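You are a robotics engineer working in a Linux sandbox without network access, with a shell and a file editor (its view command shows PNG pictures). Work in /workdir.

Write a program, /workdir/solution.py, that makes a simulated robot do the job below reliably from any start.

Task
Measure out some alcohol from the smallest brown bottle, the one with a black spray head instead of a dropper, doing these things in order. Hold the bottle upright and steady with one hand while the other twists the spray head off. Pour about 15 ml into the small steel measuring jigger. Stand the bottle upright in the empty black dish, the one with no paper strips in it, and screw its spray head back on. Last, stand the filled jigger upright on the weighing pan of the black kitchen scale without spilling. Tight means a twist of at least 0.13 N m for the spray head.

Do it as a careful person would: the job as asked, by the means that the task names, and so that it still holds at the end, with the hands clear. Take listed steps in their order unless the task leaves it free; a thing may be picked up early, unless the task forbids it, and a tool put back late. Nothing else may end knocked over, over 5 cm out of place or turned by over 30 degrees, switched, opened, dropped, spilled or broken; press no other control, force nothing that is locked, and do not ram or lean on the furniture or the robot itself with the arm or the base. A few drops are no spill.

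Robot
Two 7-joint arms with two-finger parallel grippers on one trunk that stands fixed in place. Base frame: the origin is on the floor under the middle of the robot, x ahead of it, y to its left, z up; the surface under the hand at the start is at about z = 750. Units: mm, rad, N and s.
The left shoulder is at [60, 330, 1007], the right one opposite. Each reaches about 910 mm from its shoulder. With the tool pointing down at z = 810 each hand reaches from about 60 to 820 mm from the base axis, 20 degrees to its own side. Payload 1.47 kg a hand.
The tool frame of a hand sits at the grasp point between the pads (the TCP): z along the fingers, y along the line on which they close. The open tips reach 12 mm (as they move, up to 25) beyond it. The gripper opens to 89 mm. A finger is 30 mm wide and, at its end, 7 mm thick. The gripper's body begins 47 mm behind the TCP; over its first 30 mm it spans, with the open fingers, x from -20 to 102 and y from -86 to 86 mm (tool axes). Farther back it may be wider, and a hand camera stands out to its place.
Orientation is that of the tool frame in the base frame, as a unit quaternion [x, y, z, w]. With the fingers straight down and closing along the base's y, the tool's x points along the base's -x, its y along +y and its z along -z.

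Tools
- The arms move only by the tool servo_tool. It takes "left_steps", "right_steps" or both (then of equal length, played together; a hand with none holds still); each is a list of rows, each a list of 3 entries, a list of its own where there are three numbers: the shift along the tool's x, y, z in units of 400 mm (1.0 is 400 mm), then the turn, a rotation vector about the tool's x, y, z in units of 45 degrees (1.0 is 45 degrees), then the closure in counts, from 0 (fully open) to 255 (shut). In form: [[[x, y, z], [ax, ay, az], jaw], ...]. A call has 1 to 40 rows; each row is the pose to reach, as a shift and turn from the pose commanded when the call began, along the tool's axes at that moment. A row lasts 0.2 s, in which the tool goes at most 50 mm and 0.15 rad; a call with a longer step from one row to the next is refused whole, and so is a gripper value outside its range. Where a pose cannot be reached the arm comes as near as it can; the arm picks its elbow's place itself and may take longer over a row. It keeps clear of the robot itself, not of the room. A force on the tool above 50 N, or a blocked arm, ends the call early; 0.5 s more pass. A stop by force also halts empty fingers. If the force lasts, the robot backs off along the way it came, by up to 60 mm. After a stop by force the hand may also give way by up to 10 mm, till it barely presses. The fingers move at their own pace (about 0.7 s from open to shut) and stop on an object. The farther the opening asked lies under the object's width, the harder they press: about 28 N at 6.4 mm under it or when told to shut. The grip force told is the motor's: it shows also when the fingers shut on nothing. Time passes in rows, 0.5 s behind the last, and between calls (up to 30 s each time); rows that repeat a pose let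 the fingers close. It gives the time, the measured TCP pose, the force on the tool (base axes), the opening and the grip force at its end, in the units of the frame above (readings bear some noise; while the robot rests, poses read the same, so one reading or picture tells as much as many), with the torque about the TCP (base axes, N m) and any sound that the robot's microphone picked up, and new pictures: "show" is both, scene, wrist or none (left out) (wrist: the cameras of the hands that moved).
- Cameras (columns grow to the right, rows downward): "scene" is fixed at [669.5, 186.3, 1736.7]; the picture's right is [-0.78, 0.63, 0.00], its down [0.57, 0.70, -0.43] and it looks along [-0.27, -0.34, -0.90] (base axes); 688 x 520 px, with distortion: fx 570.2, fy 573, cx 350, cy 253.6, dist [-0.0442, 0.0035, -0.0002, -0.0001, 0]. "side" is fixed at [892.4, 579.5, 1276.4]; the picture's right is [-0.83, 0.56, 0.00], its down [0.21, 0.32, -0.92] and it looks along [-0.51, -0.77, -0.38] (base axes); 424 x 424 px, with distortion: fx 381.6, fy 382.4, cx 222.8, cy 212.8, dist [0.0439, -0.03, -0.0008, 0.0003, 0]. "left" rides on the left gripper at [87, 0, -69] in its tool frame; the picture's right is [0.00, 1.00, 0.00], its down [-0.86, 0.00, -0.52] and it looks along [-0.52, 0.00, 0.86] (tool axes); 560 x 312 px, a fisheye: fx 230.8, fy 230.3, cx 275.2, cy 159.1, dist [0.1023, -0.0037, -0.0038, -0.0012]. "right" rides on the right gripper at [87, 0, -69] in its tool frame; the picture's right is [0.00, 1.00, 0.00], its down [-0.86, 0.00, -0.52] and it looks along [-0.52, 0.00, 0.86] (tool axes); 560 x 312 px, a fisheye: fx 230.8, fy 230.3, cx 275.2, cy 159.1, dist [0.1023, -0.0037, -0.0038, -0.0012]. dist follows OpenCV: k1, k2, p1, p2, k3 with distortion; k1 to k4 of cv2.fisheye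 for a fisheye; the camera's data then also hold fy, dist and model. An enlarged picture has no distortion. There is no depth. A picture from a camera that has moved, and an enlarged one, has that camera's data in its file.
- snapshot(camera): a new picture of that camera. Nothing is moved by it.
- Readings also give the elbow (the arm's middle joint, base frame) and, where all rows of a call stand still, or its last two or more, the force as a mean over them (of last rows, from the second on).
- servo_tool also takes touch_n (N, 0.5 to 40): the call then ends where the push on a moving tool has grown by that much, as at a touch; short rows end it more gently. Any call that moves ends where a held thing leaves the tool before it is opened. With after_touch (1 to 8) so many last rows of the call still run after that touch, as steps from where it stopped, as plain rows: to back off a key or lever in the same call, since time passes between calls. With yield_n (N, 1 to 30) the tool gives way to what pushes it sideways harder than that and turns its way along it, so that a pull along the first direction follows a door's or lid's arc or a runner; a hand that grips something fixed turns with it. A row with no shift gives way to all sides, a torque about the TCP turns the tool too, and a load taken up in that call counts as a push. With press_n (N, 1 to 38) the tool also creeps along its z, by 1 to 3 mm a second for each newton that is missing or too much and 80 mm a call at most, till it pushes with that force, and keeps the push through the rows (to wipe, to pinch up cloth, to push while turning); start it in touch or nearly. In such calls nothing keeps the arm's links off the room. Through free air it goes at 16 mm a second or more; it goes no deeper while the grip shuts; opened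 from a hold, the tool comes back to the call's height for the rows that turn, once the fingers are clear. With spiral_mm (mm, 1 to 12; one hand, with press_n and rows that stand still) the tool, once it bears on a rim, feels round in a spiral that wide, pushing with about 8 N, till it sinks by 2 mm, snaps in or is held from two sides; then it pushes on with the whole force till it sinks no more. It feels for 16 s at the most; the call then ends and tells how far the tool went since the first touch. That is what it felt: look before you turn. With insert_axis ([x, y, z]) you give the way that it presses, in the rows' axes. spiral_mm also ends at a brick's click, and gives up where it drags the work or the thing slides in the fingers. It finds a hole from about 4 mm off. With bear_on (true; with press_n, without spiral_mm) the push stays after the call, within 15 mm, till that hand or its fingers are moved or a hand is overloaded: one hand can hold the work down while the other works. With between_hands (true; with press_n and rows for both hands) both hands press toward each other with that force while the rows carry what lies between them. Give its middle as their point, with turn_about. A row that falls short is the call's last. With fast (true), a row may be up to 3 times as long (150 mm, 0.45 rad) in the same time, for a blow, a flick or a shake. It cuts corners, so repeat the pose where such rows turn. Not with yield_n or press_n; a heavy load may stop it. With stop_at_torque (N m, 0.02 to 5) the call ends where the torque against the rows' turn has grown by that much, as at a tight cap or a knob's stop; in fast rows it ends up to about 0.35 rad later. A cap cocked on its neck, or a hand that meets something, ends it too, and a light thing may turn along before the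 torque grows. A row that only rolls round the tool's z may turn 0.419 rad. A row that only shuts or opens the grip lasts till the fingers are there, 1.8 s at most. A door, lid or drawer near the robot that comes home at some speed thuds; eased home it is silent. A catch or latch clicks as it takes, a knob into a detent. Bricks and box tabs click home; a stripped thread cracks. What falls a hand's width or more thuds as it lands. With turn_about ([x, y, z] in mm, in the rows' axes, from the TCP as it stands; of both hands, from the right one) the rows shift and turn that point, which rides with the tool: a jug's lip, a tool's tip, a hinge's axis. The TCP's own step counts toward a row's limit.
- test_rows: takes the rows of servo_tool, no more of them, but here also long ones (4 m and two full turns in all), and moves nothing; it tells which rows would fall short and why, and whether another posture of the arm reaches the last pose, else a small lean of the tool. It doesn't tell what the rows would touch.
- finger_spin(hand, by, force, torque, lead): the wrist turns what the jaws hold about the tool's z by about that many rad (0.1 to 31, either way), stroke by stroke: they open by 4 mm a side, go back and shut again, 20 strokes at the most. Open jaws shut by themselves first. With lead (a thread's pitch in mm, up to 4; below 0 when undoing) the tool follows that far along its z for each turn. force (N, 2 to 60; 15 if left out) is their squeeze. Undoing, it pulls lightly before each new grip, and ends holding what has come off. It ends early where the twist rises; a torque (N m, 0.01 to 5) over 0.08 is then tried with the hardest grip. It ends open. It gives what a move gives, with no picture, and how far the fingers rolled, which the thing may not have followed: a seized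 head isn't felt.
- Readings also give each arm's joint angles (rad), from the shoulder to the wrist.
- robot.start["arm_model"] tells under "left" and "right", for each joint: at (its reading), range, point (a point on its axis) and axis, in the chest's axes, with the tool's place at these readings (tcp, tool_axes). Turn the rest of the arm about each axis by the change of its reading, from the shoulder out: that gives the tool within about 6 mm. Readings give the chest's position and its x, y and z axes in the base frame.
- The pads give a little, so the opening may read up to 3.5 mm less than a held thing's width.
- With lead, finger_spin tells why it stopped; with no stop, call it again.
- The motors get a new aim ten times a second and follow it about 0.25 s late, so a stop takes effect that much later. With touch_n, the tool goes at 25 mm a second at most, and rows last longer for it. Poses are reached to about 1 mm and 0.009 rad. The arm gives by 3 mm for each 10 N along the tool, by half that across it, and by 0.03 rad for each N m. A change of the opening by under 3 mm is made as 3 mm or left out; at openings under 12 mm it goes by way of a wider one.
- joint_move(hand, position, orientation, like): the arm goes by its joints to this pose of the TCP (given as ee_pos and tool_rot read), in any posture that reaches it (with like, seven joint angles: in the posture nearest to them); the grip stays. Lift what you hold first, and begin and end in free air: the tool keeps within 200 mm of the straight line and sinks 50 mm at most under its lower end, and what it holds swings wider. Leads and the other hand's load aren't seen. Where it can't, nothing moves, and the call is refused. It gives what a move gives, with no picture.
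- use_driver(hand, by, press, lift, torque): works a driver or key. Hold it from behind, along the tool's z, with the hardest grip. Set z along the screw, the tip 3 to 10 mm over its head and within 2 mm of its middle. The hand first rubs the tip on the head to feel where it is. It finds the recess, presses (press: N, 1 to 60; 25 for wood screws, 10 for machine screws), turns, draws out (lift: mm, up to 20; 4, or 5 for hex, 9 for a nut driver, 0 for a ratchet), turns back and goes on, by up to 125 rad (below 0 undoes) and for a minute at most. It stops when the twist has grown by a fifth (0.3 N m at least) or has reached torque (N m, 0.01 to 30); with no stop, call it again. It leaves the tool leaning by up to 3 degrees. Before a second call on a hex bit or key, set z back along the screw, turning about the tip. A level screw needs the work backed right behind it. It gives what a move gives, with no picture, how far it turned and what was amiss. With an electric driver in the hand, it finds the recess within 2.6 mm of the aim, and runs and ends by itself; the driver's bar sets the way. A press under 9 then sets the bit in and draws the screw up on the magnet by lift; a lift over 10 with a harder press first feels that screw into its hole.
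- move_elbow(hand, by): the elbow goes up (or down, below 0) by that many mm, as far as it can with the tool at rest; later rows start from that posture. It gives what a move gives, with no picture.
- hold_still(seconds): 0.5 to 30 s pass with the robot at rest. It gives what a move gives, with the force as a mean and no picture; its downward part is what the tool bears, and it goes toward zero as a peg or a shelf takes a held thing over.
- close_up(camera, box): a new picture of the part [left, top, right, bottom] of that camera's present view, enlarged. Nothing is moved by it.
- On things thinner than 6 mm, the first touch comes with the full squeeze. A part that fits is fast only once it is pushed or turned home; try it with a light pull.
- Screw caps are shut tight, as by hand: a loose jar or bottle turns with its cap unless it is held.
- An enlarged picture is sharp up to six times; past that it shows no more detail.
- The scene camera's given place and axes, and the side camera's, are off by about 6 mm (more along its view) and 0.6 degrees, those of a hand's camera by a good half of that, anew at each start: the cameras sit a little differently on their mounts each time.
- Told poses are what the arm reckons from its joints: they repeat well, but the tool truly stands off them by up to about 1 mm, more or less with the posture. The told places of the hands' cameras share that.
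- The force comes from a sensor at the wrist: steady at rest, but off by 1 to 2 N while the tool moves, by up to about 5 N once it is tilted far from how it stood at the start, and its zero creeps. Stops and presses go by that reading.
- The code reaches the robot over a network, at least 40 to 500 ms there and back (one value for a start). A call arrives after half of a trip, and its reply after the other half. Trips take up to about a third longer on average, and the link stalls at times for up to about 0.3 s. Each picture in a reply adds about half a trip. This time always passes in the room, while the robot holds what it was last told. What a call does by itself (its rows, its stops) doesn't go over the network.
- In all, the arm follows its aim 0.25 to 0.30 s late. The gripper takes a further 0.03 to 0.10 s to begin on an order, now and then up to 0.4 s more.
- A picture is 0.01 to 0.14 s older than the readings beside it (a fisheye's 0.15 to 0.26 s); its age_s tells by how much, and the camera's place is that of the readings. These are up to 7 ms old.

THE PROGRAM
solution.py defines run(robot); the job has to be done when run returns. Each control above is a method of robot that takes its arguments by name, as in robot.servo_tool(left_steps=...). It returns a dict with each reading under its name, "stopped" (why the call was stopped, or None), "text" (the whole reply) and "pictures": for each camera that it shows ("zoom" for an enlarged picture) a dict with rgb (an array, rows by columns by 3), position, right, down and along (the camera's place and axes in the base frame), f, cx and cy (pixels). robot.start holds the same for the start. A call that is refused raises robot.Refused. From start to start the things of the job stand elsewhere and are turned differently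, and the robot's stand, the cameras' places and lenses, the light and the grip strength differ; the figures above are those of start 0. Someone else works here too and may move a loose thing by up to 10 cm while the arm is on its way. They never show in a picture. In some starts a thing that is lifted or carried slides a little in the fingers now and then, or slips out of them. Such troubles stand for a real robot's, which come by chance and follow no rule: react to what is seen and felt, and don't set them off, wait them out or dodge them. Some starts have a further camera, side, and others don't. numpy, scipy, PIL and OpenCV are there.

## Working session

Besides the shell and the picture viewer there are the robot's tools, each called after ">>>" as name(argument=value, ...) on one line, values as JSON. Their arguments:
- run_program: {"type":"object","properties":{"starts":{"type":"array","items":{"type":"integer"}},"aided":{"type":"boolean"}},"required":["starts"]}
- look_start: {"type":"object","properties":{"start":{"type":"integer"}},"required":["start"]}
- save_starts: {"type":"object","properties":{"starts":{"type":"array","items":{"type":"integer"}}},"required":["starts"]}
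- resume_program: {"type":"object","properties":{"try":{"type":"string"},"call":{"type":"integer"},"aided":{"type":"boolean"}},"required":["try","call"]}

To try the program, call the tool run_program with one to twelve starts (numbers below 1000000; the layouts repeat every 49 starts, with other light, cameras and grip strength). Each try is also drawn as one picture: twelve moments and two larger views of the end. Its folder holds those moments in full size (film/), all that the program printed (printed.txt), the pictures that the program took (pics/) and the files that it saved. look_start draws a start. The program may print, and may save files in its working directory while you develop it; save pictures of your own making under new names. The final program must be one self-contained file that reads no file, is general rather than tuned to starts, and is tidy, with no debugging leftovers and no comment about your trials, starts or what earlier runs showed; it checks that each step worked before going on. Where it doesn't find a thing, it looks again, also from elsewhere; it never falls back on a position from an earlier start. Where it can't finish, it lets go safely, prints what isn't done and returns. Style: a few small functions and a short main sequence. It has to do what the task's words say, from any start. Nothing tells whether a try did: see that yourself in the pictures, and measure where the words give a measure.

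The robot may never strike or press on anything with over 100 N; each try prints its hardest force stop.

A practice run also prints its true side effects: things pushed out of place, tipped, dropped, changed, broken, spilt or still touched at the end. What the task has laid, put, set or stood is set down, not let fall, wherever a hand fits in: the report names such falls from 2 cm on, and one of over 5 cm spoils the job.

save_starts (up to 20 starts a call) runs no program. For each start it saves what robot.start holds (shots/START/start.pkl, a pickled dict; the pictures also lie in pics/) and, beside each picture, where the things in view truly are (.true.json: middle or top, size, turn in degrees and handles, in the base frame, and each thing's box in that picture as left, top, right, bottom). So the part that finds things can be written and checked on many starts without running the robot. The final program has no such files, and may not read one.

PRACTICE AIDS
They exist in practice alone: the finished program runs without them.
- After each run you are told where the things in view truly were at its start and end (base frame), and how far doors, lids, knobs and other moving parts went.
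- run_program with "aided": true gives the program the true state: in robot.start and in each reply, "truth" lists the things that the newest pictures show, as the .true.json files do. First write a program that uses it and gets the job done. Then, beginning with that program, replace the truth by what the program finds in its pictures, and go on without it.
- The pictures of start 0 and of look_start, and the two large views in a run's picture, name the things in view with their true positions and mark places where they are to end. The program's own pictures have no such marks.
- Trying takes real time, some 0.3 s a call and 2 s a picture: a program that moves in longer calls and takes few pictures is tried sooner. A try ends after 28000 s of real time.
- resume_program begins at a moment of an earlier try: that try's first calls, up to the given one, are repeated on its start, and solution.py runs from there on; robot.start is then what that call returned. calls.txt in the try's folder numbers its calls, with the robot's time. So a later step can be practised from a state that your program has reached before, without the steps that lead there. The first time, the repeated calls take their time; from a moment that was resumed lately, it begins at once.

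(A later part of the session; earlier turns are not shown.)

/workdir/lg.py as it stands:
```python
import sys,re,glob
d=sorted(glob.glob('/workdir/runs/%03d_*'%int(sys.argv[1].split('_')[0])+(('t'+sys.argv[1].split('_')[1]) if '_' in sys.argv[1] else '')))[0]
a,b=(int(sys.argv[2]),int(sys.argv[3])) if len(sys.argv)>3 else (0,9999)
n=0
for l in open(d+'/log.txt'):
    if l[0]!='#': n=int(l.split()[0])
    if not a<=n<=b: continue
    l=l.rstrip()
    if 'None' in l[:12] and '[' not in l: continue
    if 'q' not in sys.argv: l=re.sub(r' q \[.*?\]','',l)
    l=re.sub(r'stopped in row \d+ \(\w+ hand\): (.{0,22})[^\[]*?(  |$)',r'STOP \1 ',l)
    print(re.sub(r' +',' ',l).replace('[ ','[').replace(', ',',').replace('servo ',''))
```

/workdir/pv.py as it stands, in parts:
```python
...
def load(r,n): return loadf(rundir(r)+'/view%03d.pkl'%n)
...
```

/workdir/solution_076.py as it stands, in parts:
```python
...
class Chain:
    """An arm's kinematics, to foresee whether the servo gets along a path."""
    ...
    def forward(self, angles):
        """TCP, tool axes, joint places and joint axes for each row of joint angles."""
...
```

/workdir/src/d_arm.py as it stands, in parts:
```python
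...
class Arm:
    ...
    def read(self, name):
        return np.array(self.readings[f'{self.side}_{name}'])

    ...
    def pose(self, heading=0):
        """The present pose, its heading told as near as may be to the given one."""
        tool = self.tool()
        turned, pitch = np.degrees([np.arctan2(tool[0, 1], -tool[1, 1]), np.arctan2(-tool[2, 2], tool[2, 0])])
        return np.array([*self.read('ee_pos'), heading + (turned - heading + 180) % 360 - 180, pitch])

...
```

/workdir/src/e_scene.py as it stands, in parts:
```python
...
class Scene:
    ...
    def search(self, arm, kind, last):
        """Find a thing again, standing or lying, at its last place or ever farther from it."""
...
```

```bash
cd /workdir && cat > st.py <<'E'
import glob,re,sys
rows=[]
for d in sorted(glob.glob('runs/0[6-9]*_start*')):
    n=int(d[5:8])
    if n not in map(int,sys.argv[1:]): continue
    try: L=open(d+'/log.txt').read().splitlines()
    except OSError: continue
    for i,l in enumerate(L):
        if l.startswith('# neck'):
            hold=[x for x in L[:i] if ' servo ' in x][-1]
            side=hold.split()[2]; pose=[float(v) for v in re.search(r'\[(.*?)\]',hold).group(1).split()]
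            q=re.search(r'q \[(.*?)\]',hold).group(1)
            ref=j=t=0; q2=''
            for x in L[i+1:]:
                if x.startswith('# refused'): ref+=1
                elif ' joint ' in x: j+=1; q2=re.search(r'q \[(.*?)\]',x).group(1)
                elif 'test_' in x: t+=1
                elif ' servo ' in x or 'FAILED' in x: break
            s=1 if side=='l' else -1
            rows.append((pose[3]*s,f"{d[5:].replace('_start','_'):8} {side} x{pose[0]:4.0f} y{pose[1]*s:5.0f} h{pose[3]*s:5.0f} ref{ref:2} j{j} t{t} {'FAIL' if 'FAILED' in x else ''} | {' '.join(q.split())} | {' '.join(q2.split())}"))
            break
for _,r in sorted(rows): print(r)
E
python st.py 62 64 70 75 77 79
```

```text
075_131  l x 259 y -131 h -145 ref 0 j1 t1  | 0.5 0.8 0.3 1.9 1.1 1.3 -2.6 | 1.8 -1.5 -0.7 2.3 -0.9 2.2 -2.6
070_119  l x 278 y   42 h -144 ref 0 j1 t1  | 0.2 0.6 0.1 2.2 0.9 1.5 -2.8 | 1.8 -1.2 -0.8 2.2 -0.8 1.9 -2.6
075_136  l x 249 y -111 h -143 ref 7 j4 t1  | 0.3 0.7 0.4 2. 1.1 1.2 -2.6 | -1.3 -0.4 1. 2. -2.8 -1.4 -1.
079_93   l x 258 y  -74 h -143 ref 0 j1 t1  | 0.2 0.7 0.5 2.1 1. 1.2 -2.6 | 1.9 -1.5 -0.7 2.3 -0.9 2.1 -2.6
075_132  l x 429 y -212 h -141 ref 0 j1 t1  | 0.4 1.3 0.5 1. 0.8 1.5 -2.2 | 1.5 1. -2.2 2.1 0.8 1.7 1.6
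064_110  l x 280 y  -91 h -136 ref 0 j1 t1  | 0.2 0.7 0.4 2.1 1.1 1.2 -2.6 | 1.9 -1.6 -0.7 2.2 -0.9 2.2 -2.7
075_149  l x 266 y -133 h -136 ref 0 j1 t1  | 1.1 0.8 -0.5 2. 1.5 1.6 -2.7 | 1.9 -1.6 -0.7 2.2 -0.9 2.3 -2.7
077_45   r x 305 y   89 h -135 ref 6 j4 t1  | -0.2 0.6 0.4 2.2 0.8 1.4 -2.7 | 1.7 0.4 -1.8 1.8 -2.7 -1.4 -0.9
075_137  l x 313 y -154 h -132 ref 0 j1 t1  | 0.3 0.8 0.4 1.9 1.2 1.2 -2.6 | 2.3 0.7 -2.6 2.3 0.4 1.5 1.9
070_128  l x 461 y -261 h -132 ref 0 j1 t1  | 0.5 1.4 0.4 0.8 0.9 1.4 -2.1 | 1.4 0.9 -2.1 2. 0.7 1.7 1.5
064_117  l x 257 y -181 h -132 ref 6 j4 t1  | 0.5 0.7 0.4 2. 1.3 1.1 -2.6 | 2. 0.3 -2.3 2. -2.9 -1.3 -1.2
079_97   l x 336 y  -93 h -130 ref 0 j1 t1  | 0.3 0.7 0.2 2. 1.2 1.3 -2.6 | -0.7 -0.7 0.6 2.3 0.3 1.4 2.
064_112  r x 302 y  -10 h -128 ref 7 j2 t1  | -0.2 0.7 0.6 2.3 1. 1.1 -2.7 | 2.3 0.8 -2.4 2.3 0.5 1.6 1.9
079_96   l x 260 y -150 h -128 ref 5 j4 t1  | -1.9 -0.7 2.6 2.1 1.7 1.6 -2.7 | -1.4 -0.4 1. 2. -2.8 -1.4 -1.4
079_89   l x 327 y -142 h -127 ref 0 j1 t1  | 0.3 0.8 0.4 1.9 1.3 1.1 -2.6 | 2.2 0.7 -2.5 2.3 0.4 1.5 1.8
079_94   r x 304 y   89 h -126 ref10 j4 t0 FAIL | -1.1 1.1 1.1 2.4 0.1 0.9 -2.2 | -0.5 0. 0.5 1.8 -2.5 -1. -0.9
075_135  r x 302 y  -14 h -120 ref 0 j1 t1  | -0.8 1.2 1.1 2.4 0.3 0.6 -2.2 | -0.7 -0.7 0.6 2.3 0.4 1.5 1.9
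079_156  l x 322 y -226 h -116 ref 7 j5 t1  | 0.5 0.8 0.4 1.9 1.6 1. -2.6 | 1.7 -0.6 -1.2 1.9 2.5 -1.5 -0.5
077_48   l x 337 y  -89 h -116 ref 0 j1 t1  | 1.6 1.3 -1.2 2.2 2.2 2.2 -2.5 | -0.7 -0.6 0.6 2.3 0.3 1.4 1.8
062_76   l x 349 y -191 h -116 ref 0 j1 t1  | 0.4 0.8 0.4 1.9 1.5 1. -2.6 | 2.2 0.7 -2.5 2.3 0.4 1.5 1.5
064_109  l x 282 y -236 h -116 ref 5 j4 t1  | 1.8 1.2 -1.1 2. 2.5 1.9 -2.3 | -1.5 -0.2 1.1 1.9 -2.9 -1.4 -1.6
064_115  l x 325 y -219 h -115 ref 6 j4 t1  | 0.8 0.7 -0. 1.9 1.8 1.2 -2.6 | -1. -0.7 0.6 2.3 0.4 1.5 1.5
064_111  l x 320 y -250 h -114 ref 7 j6 t1  | 0.5 0.8 0.4 1.8 1.7 0.9 -2.6 | 1.2 0.5 -1.8 1.9 -2.7 -1.4 -1.9
064_101  r x 393 y  214 h -110 ref 0 j1 t1  | -0.6 0.6 0.3 2.2 0.8 1.4 -2.7 | -1.4 -1.3 0.9 2. 1. 2. 1.5
079_91   l x 276 y -373 h -109 ref 0 j1 t1  | 0.5 1.2 0.8 1.5 1.6 0.4 -2.7 | -1.8 0.5 1.9 1.9 2.7 -1.4 -1.1
062_78   l x 355 y -117 h -109 ref 0 j2 t1  | 0.2 0.6 0.4 2.2 1.6 1. -2.8 | 2.3 0.8 -2.5 2.3 0.4 1.5 1.5
070_127  l x 352 y -120 h -109 ref 0 j1 t1  | 1.7 1.2 -1.1 2.2 2.4 2. -2.4 | 2.2 0.7 -2.5 2.2 0.4 1.5 1.5
075_134  l x 319 y -266 h -108 ref 4 j3 t1  | 1.8 1.3 -1.1 2. 2.6 1.7 -2.2 | -1.5 0.7 1.9 1.9 2.5 -1.5 -0.7
064_116  l x 370 y -164 h -105 ref 0 j1 t1  | 0.3 0.7 0.4 2.1 1.7 0.9 -2.8 | 2.3 0.6 -2.5 2.2 0.3 1.4 1.4
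070_125  l x 348 y -192 h -104 ref 0 j1 t1  | 1.1 0.7 -0.3 2.1 2. 1.3 -2.7 | -0.9 -0.6 0.6 2.3 0.4 1.4 1.4
075_150  l x 390 y -200 h -101 ref 0 j1 t1  | 0.9 0.7 -0.1 2. 2. 1.2 -2.7 | 1.9 0.7 -2.3 2.2 0.5 1.5 1.2
062_80   l x 388 y -188 h  -99 ref 0 j1 t1  | 0.5 0.7 0.2 2. 1.9 1. -2.8 | 2. 0.8 -2.4 2.2 0.5 1.5 1.1
062_77   l x 370 y -297 h  -98 ref 0 j1 t1  | 0. 1.6 1.4 1.8 0.8 -0.1 -2.5 | -1.6 -1. 0.9 2.2 0.7 1.7 0.7
070_129  l x 387 y -189 h  -98 ref 0 j1 t1  | 0.6 0.7 0.2 2. 2. 1. -2.8 | -1.1 -0.6 0.7 2.2 0.4 1.4 1.2
070_124  l x 343 y -387 h  -96 ref 4 j3 t1  | 1.1 1. -0. 1.4 2.2 0.8 -2.6 | -1.4 -0.7 0.8 2.2 0.5 1.5 0.9
062_75   l x 344 y -387 h  -95 ref 1 j1 t1  | 1.1 1. -0.1 1.4 2.3 0.8 -2.6 | -2.3 0.9 2.3 2.2 -0.6 1.6 1.9
062_74   l x 364 y -292 h  -90 ref 5 j3 t1  | -1.5 -1. 2.4 1.9 2.6 1.2 -2.4 | -1.2 -0.7 0.7 2.3 0.4 1.5 0.9
070_123  l x 366 y -291 h  -89 ref 5 j4 t1  | 1.6 1. -0.7 1.9 2.6 1.2 -2.4 | -1.2 -0.7 0.7 2.2 0.4 1.5 0.9
070_118  l x 406 y -257 h  -86 ref 1 j2 t1  | -1.5 -1. 2.3 1.9 2.6 1.3 -2.3 | -1.5 -0.8 0.9 2.1 0.6 1.6 0.7
062_73   l x 446 y -259 h  -85 ref 0 j1 t1  | 0.6 0.8 0.3 1.7 2.2 0.7 -2.8 | 1.5 0.9 -2.2 2.1 0.7 1.7 0.6
062_72   r x 499 y  128 h  -77 ref 0 j1 t1  | -1.1 1.1 1.2 2.4 1. 0.4 -2.6 | -1. -0.6 1. 2. 0.5 1.4 1.2
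075_148  l x 465 y -339 h  -74 ref 0 j1 t1  | 1.2 1. -0.3 1.4 2.6 0.7 -2.6 | -0.8 -0.3 0.5 2.1 0.1 1.3 0.9
075_133  l x 333 y -306 h  -48 ref 0 j1 t1  | 0.8 0.8 0.5 1.9 -2.7 1. 2.6 | 1.3 -1.2 -0.9 2.2 -0.8 1.8 1.4
062_81   l x 441 y -233 h  -24 ref 0 j1 t1  | 0.3 1.1 1. 1.9 -2.6 1.4 2.2 | -0. -0.4 -0.1 2.2 -0. 1.3 0.3
075_130  l x 442 y -234 h  -24 ref 0 j1 t1  | 0.3 1.1 1. 1.9 -2.6 1.4 2.2 | 0.2 -0.3 -0.3 2.1 -0.1 1.3 0.4
075_147  l x 416 y -166 h  -24 ref 0 j1 t1  | 0.5 0.8 0.7 2.2 -2.4 1.3 2.6 | 0.5 -0.4 -0.5 2.2 -0.2 1.4 0.6
062_79   l x 448 y -261 h  -23 ref 0 j1 t1  | 0.4 1.2 1. 1.8 -2.6 1.4 2.2 | 0.4 -0.4 -0.5 2.2 -0.2 1.4 0.4
070_122  l x 442 y -264 h  -22 ref 0 j2 t1  | 0.4 1.2 1. 1.8 -2.6 1.5 2.2 | -0.3 -0.3 0.1 2.1 0. 1.3 0.2
079_90   l x 446 y -261 h  -20 ref 0 j1 t1  | 0.4 1.2 1. 1.8 -2.6 1.5 2.2 | 0.5 -0.4 -0.6 2.1 -0.2 1.4 0.4
062_83   l x 413 y -217 h  -19 ref 0 j1 t1  | 0.3 1.2 1.1 2. -2.6 1.6 2.2 | 0.1 -0.4 -0.1 2.2 -0.1 1.4 0.3
064_113  l x 367 y -119 h  -17 ref 0 j2 t1  | 0.3 0.9 1. 2.3 -2.4 1.7 2.5 | -0.2 -0.5 0.1 2.2 0.1 1.4 0.3
064_108  l x 441 y -122 h  -16 ref 0 j1 t1  | 0.6 0.7 0.5 2.2 -2.3 1.3 2.7 | -1.6 -1.1 1. 2. 0.8 1.8 -0.5
079_154  l x 399 y -216 h  -13 ref 0 j1 t1  | 1.4 0.8 -0.1 1.9 -1.8 1. 2.7 | 1.4 -1. -0.9 2.1 -0.7 1.7 0.8
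070_121  l x 493 y -122 h  -13 ref 0 j1 t1  | 0.6 0.7 0.5 2.1 -2.3 1.2 2.6 | 0.5 -0.3 -0.4 2.1 -0.1 1.3 0.3
079_155  l x 326 y  -84 h  -10 ref 0 j1 t1  | 0.5 0.8 1. 2.4 -2.1 1.8 2.7 | 1.7 -1.3 -0.8 2.2 -0.8 1.9 1.2
062_54   l x 308 y -119 h  -10 ref 0 j1 t1  | 0.6 0.8 0.9 2.3 -2. 1.7 2.7 | -1.3 1.5 2.4 2.2 -0.9 2.2 1.4
064_114  l x 329 y  -73 h   -8 ref 0 j1 t1  | 0.4 0.9 1. 2.4 -2.1 1.8 2.7 | -0.6 -0.6 0.5 2.3 0.3 1.4 -0.1
077_152  l x 306 y -118 h   -6 ref 0 j1 t1  | 0.7 0.8 0.8 2.2 -1.9 1.7 2.7 | -0.8 -0.7 0.6 2.3 0.4 1.5 -0.3
079_92   l x 273 y  -42 h   14 ref 3 j5 t4 FAIL | 0.9 0.8 0.7 2.2 -1.5 1.8 2.9 | 0.9 -0.7 0. 2.2 -0.8 1.9 0.9
070_120  l x 360 y   -8 h   20 ref 0 j1 t1  | 1.7 0.6 -0.4 2.2 -1.2 1.2 2.7 | 0.4 -0.4 -0.1 2.2 -0.1 1.4 -0.1
```

```bash
cd /workdir && cat > jm.py <<'E'
import glob,re,sys,pickle,numpy as np
import solution_076 as S
np.set_printoptions(precision=1,suppress=True,linewidth=200)
start=pickle.load(open('shots/0/start.pkl','rb'))
C={s[0]:S.Chain(start,s) for s in ('left','right')}
print(C['l'].low,C['l'].high)
def vec(s): return np.array(s.split(),float)
out=[]
for d in sorted(glob.glob('runs/0[6-9]*_start*')):
    if int(d[5:8]) not in (62,64,70,75,77,79): continue
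    try: L=open(d+'/log.txt').read().splitlines()
    except OSError: continue
    q={}
    for l in L:
        if l.startswith('# refused joint'):
            p,like=map(vec,re.findall(r'\[(.*?)\]',l)[:2])
            side=min('lr',key=lambda s:np.linalg.norm(C[s].forward(like[None])[0][0]-p))
            ok=0; to=like
        elif l[0]!='#' and ' q [' in l:
            side=l.split()[2]; to=vec(re.search(r'q \[(.*?)\]',l).group(1)); ok=1
            if ' joint ' not in l or side not in q: q[side]=to; continue
        else: continue
        t=np.linspace(0,1,21)[:,None]; tcp,_,pts,_=C[side].forward(q[side]+(to-q[side])*t)
        a,b=tcp[0],tcp[-1]; u=np.clip((tcp-a)@(b-a)/max((b-a)@(b-a),1),0,1)[:,None]
        dev=np.linalg.norm(tcp-a-u*(b-a),axis=1).max(); sink=min(a[2],b[2])-tcp[:,2].min()
        o='r' if side=='l' else 'l'; gap=999
        if o in q:
            def body(c,qq):
                tcp,_,pts,_=c.forward(qq); ch=np.concatenate([pts[:,[1,3,5]],tcp[:,None]],1)
                return np.concatenate([ch[:,:-1]+(ch[:,1:]-ch[:,:-1])*f for f in np.linspace(0,1,5)],1)
            A=body(C[side],q[side]+(to-q[side])*t).reshape(-1,3); B=body(C[o],q[o][None])[0]
            gap=np.linalg.norm(A[:,None]-B,axis=2).min()
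        out.append((ok,dev,sink,gap,np.abs(to-q[side]).max(),d[5:],side,q[side],to))
        if ok: q[side]=to
pickle.dump(out,open('jm.pkl','wb'))
A=np.array([o[:5] for o in out])
for name,col,bins in (('dev',1,[0,50,100,150,200,250,300,400,999]),('sink',2,[-1,10,30,50,70,100,200,999]),('gap',3,[0,100,150,200,250,300,1000]),('dq',4,[0,1,2,3,4,5,7])):
    print(name,[(b,int(((A[:,col]>=b)&(A[:,col]<c)&(A[:,0]==0)).sum()),int(((A[:,col]>=b)&(A[:,col]<c)).sum())) for b,c in zip(bins,bins[1:])])
print('refused although easy:')
for o in out:
    if not o[0] and o[1]<190 and o[2]<45: print(np.array(o[1:5]),*o[5:])
E
python jm.py | head -70
```

```text
[-3.1 -2.  -3.1 -0.1 -3.1 -1.7 -3.1] [3.1 2.1 3.1 3.2 3.1 3.1 3.1]
dev [(0, 39, 488), (50, 17, 428), (100, 20, 135), (150, 14, 38), (200, 9, 14), (250, 5, 8), (300, 8, 11), (400, 0, 0)]
sink [(-1, 64, 973), (10, 17, 64), (30, 8, 27), (50, 3, 15), (70, 4, 14), (100, 12, 25), (200, 4, 4)]
gap [(0, 0, 0), (100, 13, 26), (150, 21, 109), (200, 6, 59), (250, 17, 102), (300, 55, 826)]
dq [(0, 26, 228), (1, 35, 483), (2, 22, 235), (3, 19, 147), (4, 9, 28), (5, 1, 1)]
refused although easy:
[ 57.4  21.3 193.9   2.6] 062_start72 l [-0.8 -0.6  1.4  1.9  0.6  1.3  2.2] [-2.   1.5  2.3  2.  -0.9  1.7 -0.4]
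[ 30.3  27.5 193.9   1.3] 062_start72 l [-0.8 -0.6  1.4  1.9  0.6  1.3  2.2] [-1.4  0.4  1.9  2.  -0.1  1.5  0.9]
[  6.    0.  216.4   0.6] 062_start72 l [-1.1 -0.1  1.6  2.   0.3  1.4  1.5] [-1.4  0.4  1.9  2.  -0.1  1.5  0.9]
[  4.8   0.  133.2   2.4] 062_start74 r [-2.1 -0.7  0.9  2.   0.9  1.8 -2. ] [-1.9 -1.3  0.8  2.2  0.9  1.9  0.4]
[  1.3   0.  133.2   1.2] 062_start74 r [-2.  -1.1  0.8  2.1  0.9  1.9 -0.8] [-1.9 -1.3  0.8  2.2  0.9  1.9  0.4]
[  0.7   0.  153.2   0.6] 062_start74 r [-2.  -1.1  0.8  2.1  0.9  1.9 -0.8] [-1.9 -1.2  0.8  2.1  0.9  1.9 -0.2]
[ 52.8   0.  563.4   1.9] 064_start107 r [ 0.4 -0.3  0.2  2.4 -0.7  0.5  1.1] [ 0.2  1.   0.7  0.5 -0.2  2.2  0.6]
[ 17.8   0.  538.    0.9] 064_start107 r [ 0.4  0.3  0.4  1.4 -0.4  1.4  0.9] [ 0.2  1.   0.7  0.5 -0.2  2.2  0.6]
[  4.7   0.  571.4   0.5] 064_start107 r [ 0.3  0.7  0.5  1.  -0.3  1.8  0.8] [ 0.2  1.   0.7  0.5 -0.2  2.2  0.6]
[  4.7   0.  571.4   0.5] 064_start107 r [ 0.3  0.7  0.5  1.  -0.3  1.8  0.8] [ 0.2  1.   0.7  0.5 -0.2  2.2  0.6]
[  4.    0.  602.7   0.2] 064_start107 r [ 0.3  0.8  0.5  0.7 -0.3  2.   0.7] [ 0.2  1.   0.7  0.5 -0.2  2.2  0.6]
[  0.5   0.  567.9   0.1] 064_start107 r [ 0.3  0.9  0.6  0.6 -0.2  2.1  0.6] [ 0.2  1.   0.7  0.5 -0.2  2.2  0.6]
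[  1.3   0.  567.9   0.2] 064_start107 r [ 0.3  0.9  0.6  0.6 -0.2  2.1  0.6] [ 0.3  1.   0.4  0.5 -0.1  2.2  0.6]
[  1.7   0.  570.4   0.2] 064_start107 r [ 0.3  0.9  0.6  0.5 -0.2  2.1  0.6] [ 0.3  1.   0.4  0.5 -0.1  2.2  0.6]
[  0.7   0.  590.2   0.2] 064_start107 r [ 0.3  1.   0.6  0.5 -0.2  2.2  0.6] [ 0.3  1.   0.4  0.5 -0.1  2.2  0.6]
[145.7  28.5 270.4   1.6] 064_start109 r [ 0.   0.  -0.6  2.  -1.2  0.  -1.6] [ 1.5  0.3 -2.   1.9 -2.8 -1.4 -1.7]
[ 41.6   0.  301.1   0.8] 064_start109 r [ 0.   0.  -0.6  2.  -1.2  0.  -1.6] [ 0.8  0.2 -1.3  1.9 -2.  -0.7 -1.6]
[147.    0.  284.1   1.7] 064_start109 r [ 0.   0.  -0.6  2.  -1.2  0.  -1.6] [-1.6 -0.3  1.1  1.9 -2.9 -1.4 -1.6]
[ 45.4   0.  301.1   0.9] 064_start109 r [ 0.   0.  -0.6  2.  -1.2  0.  -1.6] [-0.8 -0.1  0.3  1.9 -2.  -0.7 -1.6]
[ 41.1   0.  353.3   1.7] 064_start111 r [-2.2 -0.8  1.   1.9  1.   1.8 -1.9] [-1.8 -0.   1.4  1.9  1.8  0.1 -1.3]
[ 71.   16.7 259.9   1.6] 064_start111 r [-1.7 -0.   1.4  1.9  1.8  0.1 -1.3] [-1.5  0.7  1.9  1.9  2.5 -1.5 -0.6]
[ 16.6   0.  357.3   0.8] 064_start111 r [-1.7 -0.   1.4  1.9  1.8  0.1 -1.3] [-1.6  0.3  1.6  1.9  2.1 -0.7 -0.9]
[126.4   0.  357.3   2.3] 064_start111 r [-1.7 -0.   1.4  1.9  1.8  0.1 -1.3] [-0.3  0.2 -0.2  1.9 -0.5 -0.6 -1.6]
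[181.7  30.8 221.2   2.2] 064_start111 r [-0.3  0.2 -0.2  1.9 -0.5 -0.7 -1.6] [ 1.2  0.5 -1.8  1.9 -2.7 -1.4 -1.9]
[ 58.2  13.8 354.8   1.1] 064_start112 l [ 1.2  0.5 -2.2  2.   0.8  1.6 -1.8] [ 1.7 -0.6 -1.4  2.1 -0.1  2.  -2.2]
[ 10.4   0.  354.8   0.6] 064_start112 l [ 1.4 -0.  -1.7  2.   0.4  1.8 -2. ] [ 1.7 -0.6 -1.4  2.1 -0.1  2.  -2.2]
[ 56.5   1.4 372.9   4. ] 064_start112 l [ 1.4 -0.  -1.7  2.   0.4  1.8 -2. ] [-0.7 -0.8  0.7  2.3  0.4  1.5  2. ]
[ 11.3   2.2 394.2   2. ] 064_start112 l [ 1.4 -0.  -1.7  2.   0.4  1.8 -2. ] [ 0.3 -0.4 -0.5  2.2  0.4  1.7 -0. ]
[  4.2   3.6 404.4   1. ] 064_start112 l [ 1.4 -0.  -1.7  2.   0.4  1.8 -2. ] [ 0.8 -0.2 -1.1  2.1  0.4  1.7 -1. ]
[137.4  20.7 276.1   1.5] 064_start115 r [ 0.4  0.  -1.   1.9 -1.3 -0.1 -1.5] [ 1.3  0.4 -1.8  1.8 -2.8 -1.4 -1.7]
[ 35.8   0.  338.8   0.7] 064_start115 r [ 0.4  0.  -1.   1.9 -1.3 -0.1 -1.5] [ 0.9  0.2 -1.4  1.9 -2.  -0.7 -1.6]
[121.9   0.  257.5   4.1] 064_start115 r [ 1.   0.8 -1.5  1.7  2.9  0.2 -2.6] [-1.  -0.7  0.6  2.3  0.4  1.5  1.5]
[ 60.7  33.8 294.3   1.5] 064_start117 r [ 1.4 -0.1 -1.7  2.   1.7  0.  -1. ] [ 1.5 -0.6 -1.1  2.   2.6 -1.5 -0.3]
[ 11.3   0.  294.3   0.7] 064_start117 r [ 1.4 -0.1 -1.7  2.   1.7  0.  -1. ] [ 1.5 -0.3 -1.4  2.   2.2 -0.7 -0.6]
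[168.8   2.7 279.2   2.4] 064_start117 r [ 1.6  0.1 -1.9  2.  -0.6 -0.7 -1.1] [ 2.   0.2 -2.3  2.  -3.  -1.3 -1.2]
[  6.9   0.  225.5   2.6] 070_start118 r [-2.2 -0.8  1.   1.9  1.   1.8 -1.9] [-1.5 -0.8  0.9  2.1  0.6  1.6  0.7]
[ 97.2   0.  158.9   1.4] 070_start122 l [-1.6  0.5  2.4  1.9 -1.3  1.2  0.9] [-1.5 -0.4  2.7  1.9 -1.7  0.7  2.3]
[ 36.8   0.  155.6   0.7] 070_start122 l [-1.4  0.1  2.4  1.9 -1.6  1.   1.6] [-1.5 -0.4  2.7  1.9 -1.7  0.7  2.3]
[ 32.4   0.  168.    2.7] 070_start122 l [-1.4  0.1  2.4  1.9 -1.6  1.   1.6] [ 1.3  0.3 -0.1  1.9 -1.8  0.8  2.3]
[ 17.6   0.  168.    1.3] 070_start122 l [ 0.   0.2  1.1  1.9 -1.7  0.9  1.9] [ 1.3  0.3 -0.1  1.9 -1.8  0.8  2.3]
[  3.9   0.  180.1   0.7] 070_start122 l [ 0.   0.2  1.1  1.9 -1.7  0.9  1.9] [ 0.7  0.3  0.5  1.9 -1.8  0.9  2.1]
[150.4   0.  152.7   1.8] 070_start123 r [-0.2 -0.3 -0.4  2.   0.3  1.3 -1.4] [-1.9 -1.2  0.9  2.1  0.9  1.9  0.4]
[ 27.5   0.  151.6   0.9] 070_start123 r [-1.1 -0.8  0.3  2.1  0.6  1.6 -0.5] [-1.9 -1.2  0.9  2.1  0.9  1.9  0.4]
[  7.6   0.  151.6   0.4] 070_start123 r [-1.5 -1.   0.6  2.1  0.7  1.7 -0. ] [-1.9 -1.2  0.9  2.1  0.9  1.9  0.4]
[ 39.8   0.  146.1   1.1] 070_start124 r [-0.9 -0.8  0.1  2.1  0.5  1.6 -0.4] [-2.  -1.2  0.9  2.1  0.9  1.9  0.4]
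[ 12.2   0.  146.1   0.6] 070_start124 r [-1.4 -1.   0.5  2.1  0.6  1.7  0.1] [-2.  -1.2  0.9  2.1  0.9  1.9  0.4]
[136.   25.2 333.6   1.6] 075_start134 r [ 0.3  0.1 -0.9  1.9 -1.2 -0.  -1.7] [ 1.2  0.4 -1.8  1.8 -2.8 -1.4 -1.9]
[ 43.2   0.  359.9   0.8] 075_start134 r [ 0.3  0.1 -0.9  1.9 -1.2 -0.  -1.7] [ 0.8  0.2 -1.3  1.9 -2.  -0.7 -1.8]
[ 65.   12.6 223.1   1. ] 075_start136 r [ 1.5  0.4 -2.4  2.   0.7  1.5 -1.7] [ 1.8 -0.6 -1.5  2.1 -0.1  1.9 -2.1]
[183.8   5.3 301.7   1.9] 075_start136 r [ 1.7  0.4 -2.3  2.  -1.   0.1 -1.3] [ 2.   0.3 -2.2  2.  -2.9 -1.4 -0.9]
[ 50.4   0.  367.    1. ] 075_start136 r [ 1.7  0.4 -2.3  2.  -1.   0.1 -1.3] [ 1.9  0.3 -2.3  2.  -2.  -0.6 -1.1]
[188.    0.  315.9   3.3] 075_start136 r [ 1.7  0.4 -2.3  2.  -1.   0.1 -1.3] [-1.3 -0.4  1.   2.  -2.8 -1.4 -1. ]
[108.   15.4 367.    1.7] 075_start136 r [ 1.7  0.4 -2.3  2.  -1.   0.1 -1.3] [ 0.2 -0.  -0.6  2.  -1.9 -0.7 -1.2]
[ 64.7   0.  523.5   2.1] 077_start45 l [ 1.8  0.3 -2.6  2.   0.6  1.4 -1.6] [ 0.3  0.3 -0.5  1.9  1.8  0.  -0.9]
[ 62.8  39.  383.1   2.2] 077_start45 l [ 0.3  0.3 -0.5  1.9  1.8  0.  -0.9] [-1.1  0.2  1.7  1.8  2.9 -1.4 -0.2]
[138.4  26.1 311.6   1.5] 079_start156 r [ 0.3  0.  -0.8  1.9 -1.3 -0.  -1.5] [ 1.3  0.4 -1.8  1.8 -2.8 -1.4 -1.7]
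[ 35.5   0.  325.5   0.7] 079_start156 r [ 0.3  0.  -0.8  1.9 -1.3 -0.  -1.5] [ 0.8  0.2 -1.3  1.9 -2.  -0.7 -1.6]
[161.7  41.  288.7   3.8] 079_start156 r [ 0.3  0.  -0.8  1.9 -1.3 -0.  -1.5] [-1.4  0.7  1.9  1.9  2.5 -1.5 -0.5]
[ 56.4   3.5 301.1   2.1] 079_start156 r [ 0.9  0.7 -1.5  1.7  2.9  0.2 -2.6] [ 1.7 -0.6 -1.2  1.9  2.5 -1.5 -0.5]
[ 19.7   1.6 301.1   1.1] 079_start156 r [ 1.2  0.  -1.3  1.8  2.7 -0.7 -1.6] [ 1.7 -0.6 -1.2  1.9  2.5 -1.5 -0.5]
[134.    0.  150.4   1.6] 079_start92 r [ 1.8 -1.3 -0.8  2.2 -0.8  2.   0.9] [ 0.2 -0.   0.8  2.2 -0.8  1.9  0.9]
[ 25.    0.  150.4   0.8] 079_start92 r [ 0.9 -0.7  0.   2.2 -0.8  1.9  0.9] [ 0.2 -0.   0.8  2.2 -0.8  1.9  0.9]
[181.2   2.7 388.1   1.8] 079_start94 l [ 1.6  0.4 -2.1  1.9 -1.   0.  -1.4] [ 1.8  0.3 -1.7  1.8 -2.8 -1.4 -1. ]
[ 56.9   0.  513.5   0.9] 079_start94 l [ 1.6  0.4 -2.1  1.9 -1.   0.  -1.4] [ 1.7  0.4 -1.9  1.9 -1.9 -0.7 -1.2]Exception ignored on flushing sys.stdout:
BrokenPipeError: [Errno 32] Broken pipe
```

```bash
cd /workdir && python lg.py 79_95 14 200 | cut -c1-230
```

```text
14 30.3 r joint [664.2 67.5 1008.2 45.4 29.8] F [-0.1 -0.1 0.1] Tz 0.01 w 88.9
# fine jigger 0.82 [704.6 111.6 750. 0. ] | true [704,110,750,0,-149] v11
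17 32.4 r [645. 49.1 863.2 44.9 30.1] F [0.1 -0.3 0. ] Tz 0.04 w 88.9
# fine jigger 0.76 [705.3 110.9 750. 0. ] | true [704,110,750,0,-149] v12
19 34.0 r [645.2 49.3 864. 44.9 30.1] F [0.1 -0.1 0. ] Tz 0.01 w 60.1
20 36.0 r [702.1 107.3 788.2 45.4 30.2] F [0.1 -0.1 0. ] Tz 0.02 w 60.1
21 38.0 r [701.9 107.3 788.5 45.4 30.2] F [0.1 -0.2 0.2] Tz 0.02 w 30.2
22 40.1 r [701.9 107.5 855.6 45.4 30. ] F [0.2 -0.1 -0.1] Tz 0.02 w 0.0 STOP the held thing left th 
23 41.5 r [701.6 107.6 855.8 45.4 30.2] F [0.2 -0.2 -0.2] Tz 0.02 w 60.1
24 44.5 r [702. 107.2 1009.6 45.5 30.1] F [-0.1 -0.2 -0.2] Tz 0.02 w 60.1
25 45.7 r [701.9 107.2 1009.6 45.5 30.1] F [0. -0.3 -0.2] Tz 0.03 w 88.9
26 47.5 r joint [616.3 -40.3 980.6 42.1 58.4] F [0.2 -0.3 0.3] Tz 0.02 w 88.9 jigger[761,164,748,90,131]
28 48.7 r joint [601.6 84.5 979.7 42.5 54.2] F [-0.2 0.1 -0.5] Tz -0.01 w 88.9
# rough jigger (0.36 [777.9 203.2 0. ]) | true [761,164,748,90,131] v13
# rough fallen jigger (0.68 [533.9 251.2 90. ]) (0.65 [773.9 251.2 -84. ]) (0.65 [815.9 257.2 -162. ]) (0.59 [863.9 5.2 12. ]) (0.54 [869.9 47.2 -156. ]) (0.52 [803.9 83.2 150. ]) | true [761,164,748,90,131] v14
# fine fallen jigger 0.35 [533.9 265. 750. 92.4] | true [761,164,748,90,131] v15
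# fine fallen jigger 0.43 [775.7 243.4 750. -84.6] | true [761,164,748,90,131] v16
# fine jigger 0.32 [771.6 226.3 750. 0. ] | true [761,164,748,90,131] v17
33 62.5 r joint [529.3 14.2 979.7 44.4 76.9] F [0.1 -0.2 -0.1] Tz 0.01 w 88.9
35 63.7 r joint [519.4 135.5 979.7 51.5 72.6] F [0.2 -0.2 -0.1] Tz 0.0 w 88.9
# rough jigger (0.37 [711.9 147.2 0. ]) | true [761,164,748,90,131] v18
# rough fallen jigger (0.66 [533.9 245.2 90. ]) (0.58 [473.9 119.2 -96. ]) (0.56 [719.9 179.2 174. ]) (0.54 [665.9 185.2 0. ]) (0.52 [425.9 65.2 0. ]) (0.49 [647.9 131.2 -90. ]) | true [761,164,748,90,131] v19
# fine fallen jigger 0.32 [530.9 269.2 750. 91.2] | true [761,164,748,90,131] v20
# fine fallen jigger 0.43 [469.7 106.6 750. -105. ] | true [761,164,748,90,131] v21
# fine fallen jigger 0.41 [749.9 171.4 750. 21.6] | true [761,164,748,90,131] v22
# fine fallen jigger 0.31 [689.9 176.8 750. 3. ] | true [761,164,748,90,131] v23
# fine fallen jigger 0.25 [646.7 117.4 750. -262.2] | true [761,164,748,90,131] v24
# fine jigger 0.25 [700. 151.4 750. 0. ] | true [761,164,748,90,131] v25
43 83.6 r joint [653.5 -135.1 980.3 24.1 72.5] F [0.2 0.1 -0.1] Tz 0.0 w 88.9
45 85.1 r joint [658.3 -2.1 980. 34.6 72.6] F [0. -0.1 -0.1] Tz 0.0 w 88.9
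# rough jigger (0.53 [729.9 -142.8 0. ]) (0.38 [821.9 -2.8 0. ]) | true [761,164,748,90,131] v26
# rough fallen jigger (0.62 [809.9 77.2 144. ]) (0.60 [785.9 125.2 60. ]) (0.54 [845.9 5.2 -6. ]) (0.54 [791.9 -204.8 -78. ]) (0.50 [731.9 -186.8 96. ]) (0.48 [653.9 119.2 -84. ]) | true [761,164,748,90,131] v27
# fine fallen jigger 0.31 [799.1 44.8 750. 274.2] | true [761,164,748,90,131] v28
# fine fallen jigger 0.33 [766.7 107.2 750. -25.8] | true [761,164,748,90,131] v29
# fine fallen jigger 0.42 [795.5 -233. 750. -76.2] | true [761,164,748,90,131] v30
# fine fallen jigger 0.47 [733.1 -212.6 750. 96. ] | true [761,164,748,90,131] v31
# fine fallen jigger 0.31 [656.9 105.4 750. 91.8] | true [761,164,748,90,131] v32
# fine jigger 0.33 [831. 16.5 750. 0. ] | true [761,164,748,90,131] v33
53 105.1 r joint [627.7 147.5 980. 27.9 65.5] F [0. -0.2 -0.4] Tz 0.0 w 88.9
55 106.6 r joint [614.4 223.2 979.9 49.7 54. ] F [0.1 -0.1 0. ] Tz 0.01 w 88.9
# rough jigger (0.51 [825.9 293.2 0. ]) (0.50 [865.9 261.2 0. ]) (0.39 [853.9 89.2 0. ]) | true [761,164,748,90,131] v34
# rough fallen jigger (0.66 [779.9 227.2 90. ]) (0.60 [539.9 275.2 -90. ]) (0.60 [791.9 329.2 84. ]) (0.59 [869.9 287.2 12. ]) (0.58 [731.9 179.2 174. ]) (0.57 [857.9 251.2 138. ]) | true [761,164,748,90,131] v35
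# fine fallen jigger 0.45 [779.9 224.2 750. 93. ] | true [761,164,748,90,131] v36
# fine fallen jigger 0.31 [535.1 258.4 750. 90. ] | true [761,164,748,90,131] v37
# fine fallen jigger 0.37 [821.9 300.4 750. 13.2] | true [761,164,748,90,131] v38
# fine fallen jigger 0.49 [755.9 162.4 750. 39. ] | true [761,164,748,90,131] v39
61 120.5 r joint [733.9 -31. 980.2 29.1 53.9] F [0.1 -0.2 0. ] Tz 0.02 w 88.9
63 121.6 r joint [725.7 75.7 980.5 38.8 48. ] F [0.2 -0.2 0.6] Tz 0.04 w 88.9
# rough jigger (0.38 [823.9 31.2 0. ]) (0.38 [1019.9 -36.8 0. ]) (0.37 [1019.9 123.2 0. ]) | true [761,164,748,90,131] v40
# rough fallen jigger (0.63 [905.9 35.2 90. ]) (0.63 [869.9 5.2 -174. ]) (0.62 [821.9 5.2 0. ]) (0.58 [791.9 233.2 -102. ]) (0.56 [755.9 167.2 48. ]) (0.52 [791.9 131.2 -78. ]) | true [761,164,748,90,131] v41
# fine fallen jigger 0.34 [829.7 -18.8 750. -152.4] | true [761,164,748,90,131] v42
# fine fallen jigger 0.43 [782.9 242.2 750. -84. ] | true [761,164,748,90,131] v43
# fine fallen jigger 0.56 [758.9 161.2 750. 45.6] | true [761,164,748,90,131] v44
# fine fallen jigger 0.51 [758.3 160.6 750. 48. ] | true [761,164,748,90,131] v45
# fine jigger 0.49 [1014.6 -42.4 750. 0. ] | true [761,164,748,90,131] v46
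# plan jigger [1014.6 -42.4 750. 0. ] ((inf left -71.03) (inf right -32.96)) | true [761,164,748,90,131]
# plan bottle [570. -20. 750. 0.] ((inf right -18.43) (inf left -84.18)) | true [725,-144,750,0,-50]
# plan bottle [600. -80. 750. 0.] ((inf right -24.88) (inf left -86.93)) | true [725,-144,750,0,-50]
# plan bottle [630. -20. 750. 0.] ((inf right -21.18) (inf left -81.27)) | true [725,-144,750,0,-50]
# plan bottle [600. -140. 750. 0.] ((inf left -90.76)) | true [725,-144,750,0,-50]
# plan bottle [660. -80. 750. 0.] ((inf left -84.07)) | true [725,-144,750,0,-50]
# plan bottle [570. -200. 750. 0.] ((inf left -95.82)) | true [725,-144,750,0,-50]
# plan bottle [729.2 -142.8 750. 0. ] ((0.55 left -58.51) (0.44 right 32.04)) | true [725,-144,750,0,-50]
70 148.0 r joint [673.8 -178.2 997.7 32.1 15.1] F [0.1 -0.1 -0.1] Tz 0.02 w 88.9
# fine bottle 0.48 [725.6 -141.6 750. 0. ] | true [725,-144,750,0,-50] v47
73 149.8 r [648.8 -192.5 844.9 32. 14.7] F [0. -0.1 -0.1] Tz 0.01 w 88.9
# fine bottle 0.74 [726.4 -142.8 750. 0. ] | true [725,-144,750,0,-50] v48
75 151.4 r [648.8 -192.5 844.9 32. 14.7] F [0.2 -0.1 -0.2] Tz 0.02 w 61.9
76 153.4 r [720.5 -147.3 791.8 31.9 15.1] F [-0.1 0.1 0. ] Tz 0.0 w 61.9
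77 154.8 r [720.3 -147.5 792. 32. 15.2] F [-0.3 -0.3 -0.1] Tz 0.0 w 36.7 bottle[725,-145,750,0,-50] head[725,-145,760,0,-50]
78 159.2 r [719.7 -147.5 931.9 32.1 15.2] F [-0.1 -0.1 -1.3] Tz 0.01 w 36.7 bottle[725,-145,890,0,-50] head[725,-145,901,0,-50]
# bring bottle 0.20 [571.9 -27.5 932.1 104. 15. ] 32.08 | true [725,-145,890,0,-50]
80 163.6 r [571.9 -27.4 932.4 104. 15.1] F [0. 0. -0.8] Tz 0.0 w 36.4 bottle[571,-22,890,0,25] head[571,-22,901,0,25]
81 164.6 r [572. -27.3 932.6 103.9 15.1] F [0. 0. -0.8] Tz -0.01 w 36.4
82 166.8 r [572.3 -26.8 837.1 104. 14.9] F [0. 0.3 -0.8] Tz 0.01 w 36.4 bottle[571,-22,795,0,25] head[571,-22,806,0,25]
83 172.5 r [571.7 -26.5 792.1 103.8 14.9] F [-0.1 0.3 0.4] Tz 0.0 w 36.4 STOP the force on the tool bottle[571,-21,750,0,26] head[571,-22,760,0,26]
84 173.9 r [571.7 -26.5 792.1 104. 14.9] F [-0.1 0.3 0.3] Tz 0.01 w 62.3 head[571,-21,760,0,26]
85 175.9 r [593.2 -112.5 845. 103.9 15.1] F [-0.3 0.4 0.3] Tz -0.02 w 62.3
86 177.3 r [593.2 -112.4 845. 104. 14.9] F [-0.3 0.3 0.2] Tz -0.02 w 88.6
# fine bottle 0.66 [570.8 -19.6 750. 0. ] | true [571,-21,750,0,26] v49
88 179.0 r [585.4 -84.5 998.6 103.8 15. ] F [0. 0.3 0.3] Tz 0.01 w 88.6
# plan jigger [1014.6 -42.4 750. 0. ] ((inf left -71.03) (inf right -32.96)) | true [761,164,748,90,131]
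# FAILED cannot reach the jigger | true [761,164,748,90,131]
89 181.9 r joint [439.2 -520.2 1100.5 39.9 64.6] F [0. 0.2 0. ] Tz -0.01 w 88.6
```

View /workdir/runs/079_start95/film.png

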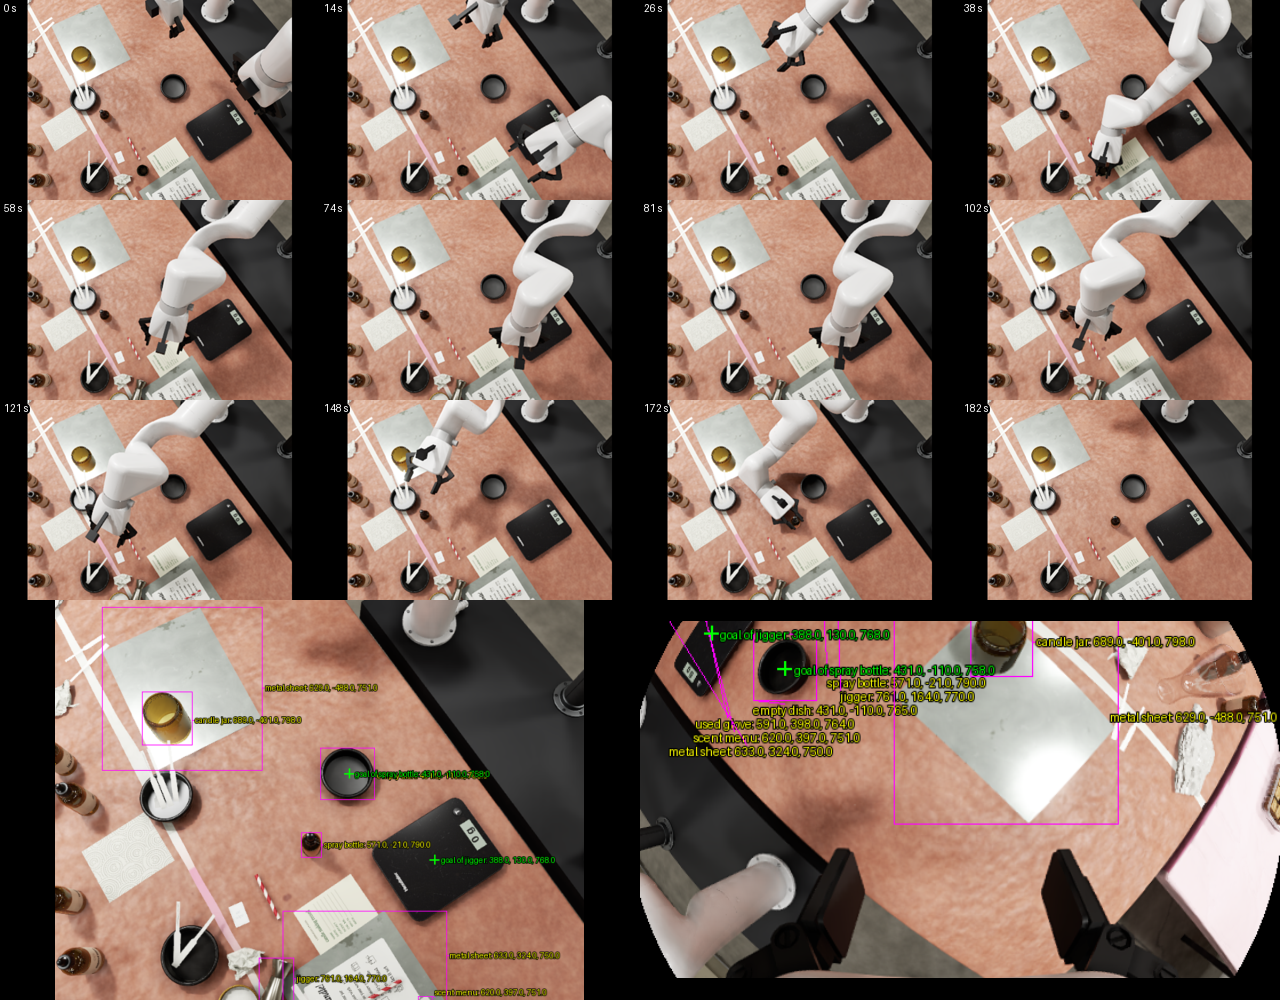

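```bash
cd /workdir && cat pv.py | head -40; python pv.py 79_95 14 35 41 44 39 46
```

```text
"""saved views: load(run,n); python pv.py 30_0 v1 v2 ... -> v/a.png"""
import glob,pickle,sys,os
exec(''.join(open(f).read() for f in sorted(glob.glob('/workdir/src/[a-f]_*.py'))))
def note(*a,**k): pass
np.set_printoptions(precision=2,suppress=True,linewidth=200)
def rundir(r): return glob.glob('/workdir/runs/%03d_start%s'%(int(r.split('_')[0]),r.split('_')[1]))[0]
def loadf(f):
    w,t,p=pickle.load(open(f,'rb')); return w,t,[View(a,b) for a,b in p]
def load(r,n): return loadf(rundir(r)+'/view%03d.pkl'%n)
def allviews(runs,word):
    for r in runs:
        for d in sorted(glob.glob('/workdir/runs/%03d_*'%r),key=lambda d:int(d.split('start')[1])):
            for f in sorted(glob.glob(d+'/view*.pkl')):
                w,t,v=loadf(f)
                if w[0]==word: yield '%d_%s:%d'%(r,d.split('start')[1],int(f[-7:-4])),w,t,v
def draw(view,outline=None,place=None,label='',w=390):
    im=np.ascontiguousarray(view.picture['rgb'][:,:,::-1]); s=w/im.shape[1]; im=cv2.resize(im,None,fx=s,fy=s,interpolation=cv2.INTER_AREA)
    if outline is not None:
        class Tap:
            eye=view.eye; pts=[]
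            def contrast(self,p,*a): self.pts.append(p[0]); return np.zeros(p.shape[:2])
        outline(Tap(),place[None],1)
        for r,c in zip(*view.project(np.vstack(Tap.pts))): cv2.circle(im,(int((c+.5)*s),int((r+.5)*s)),1,(0,255,0),-1)
    cv2.putText(im,label,(4,14),0,0.45,(255,255,0),1); return im
def sheet(ims,cols=4,out='/workdir/v/a.png'):
    rows=[]
    for i in range(0,len(ims),cols):
        r=ims[i:i+cols]; h=max(x.shape[0] for x in r); r=[np.pad(x,((0,h-x.shape[0]),(0,0),(0,0))) for x in r]
        rows.append(np.hstack(r+[r[0]*0]*(cols-len(r))))
    cv2.imwrite(out,np.vstack(rows))
if __name__=='__main__':
    ims=[]
    for a in sys.argv[1:]:
        if '_' in a: r=a; continue
        w,t,vs=load(r,int(a))
        for v in vs:
            o=(SHAPE[w[1]].fine,w[3]) if w[0]=='fine' else (NECK,w[3]) if w[0]=='neck' else (None,None)
            ims.append(draw(v,*o,f'{r}:{a} '+' '.join(x if isinstance(x,str) else f'{x:.2f}' for x in w[:3] if not isinstance(x,(np.ndarray,tuple)))))
    sheet(ims)
```

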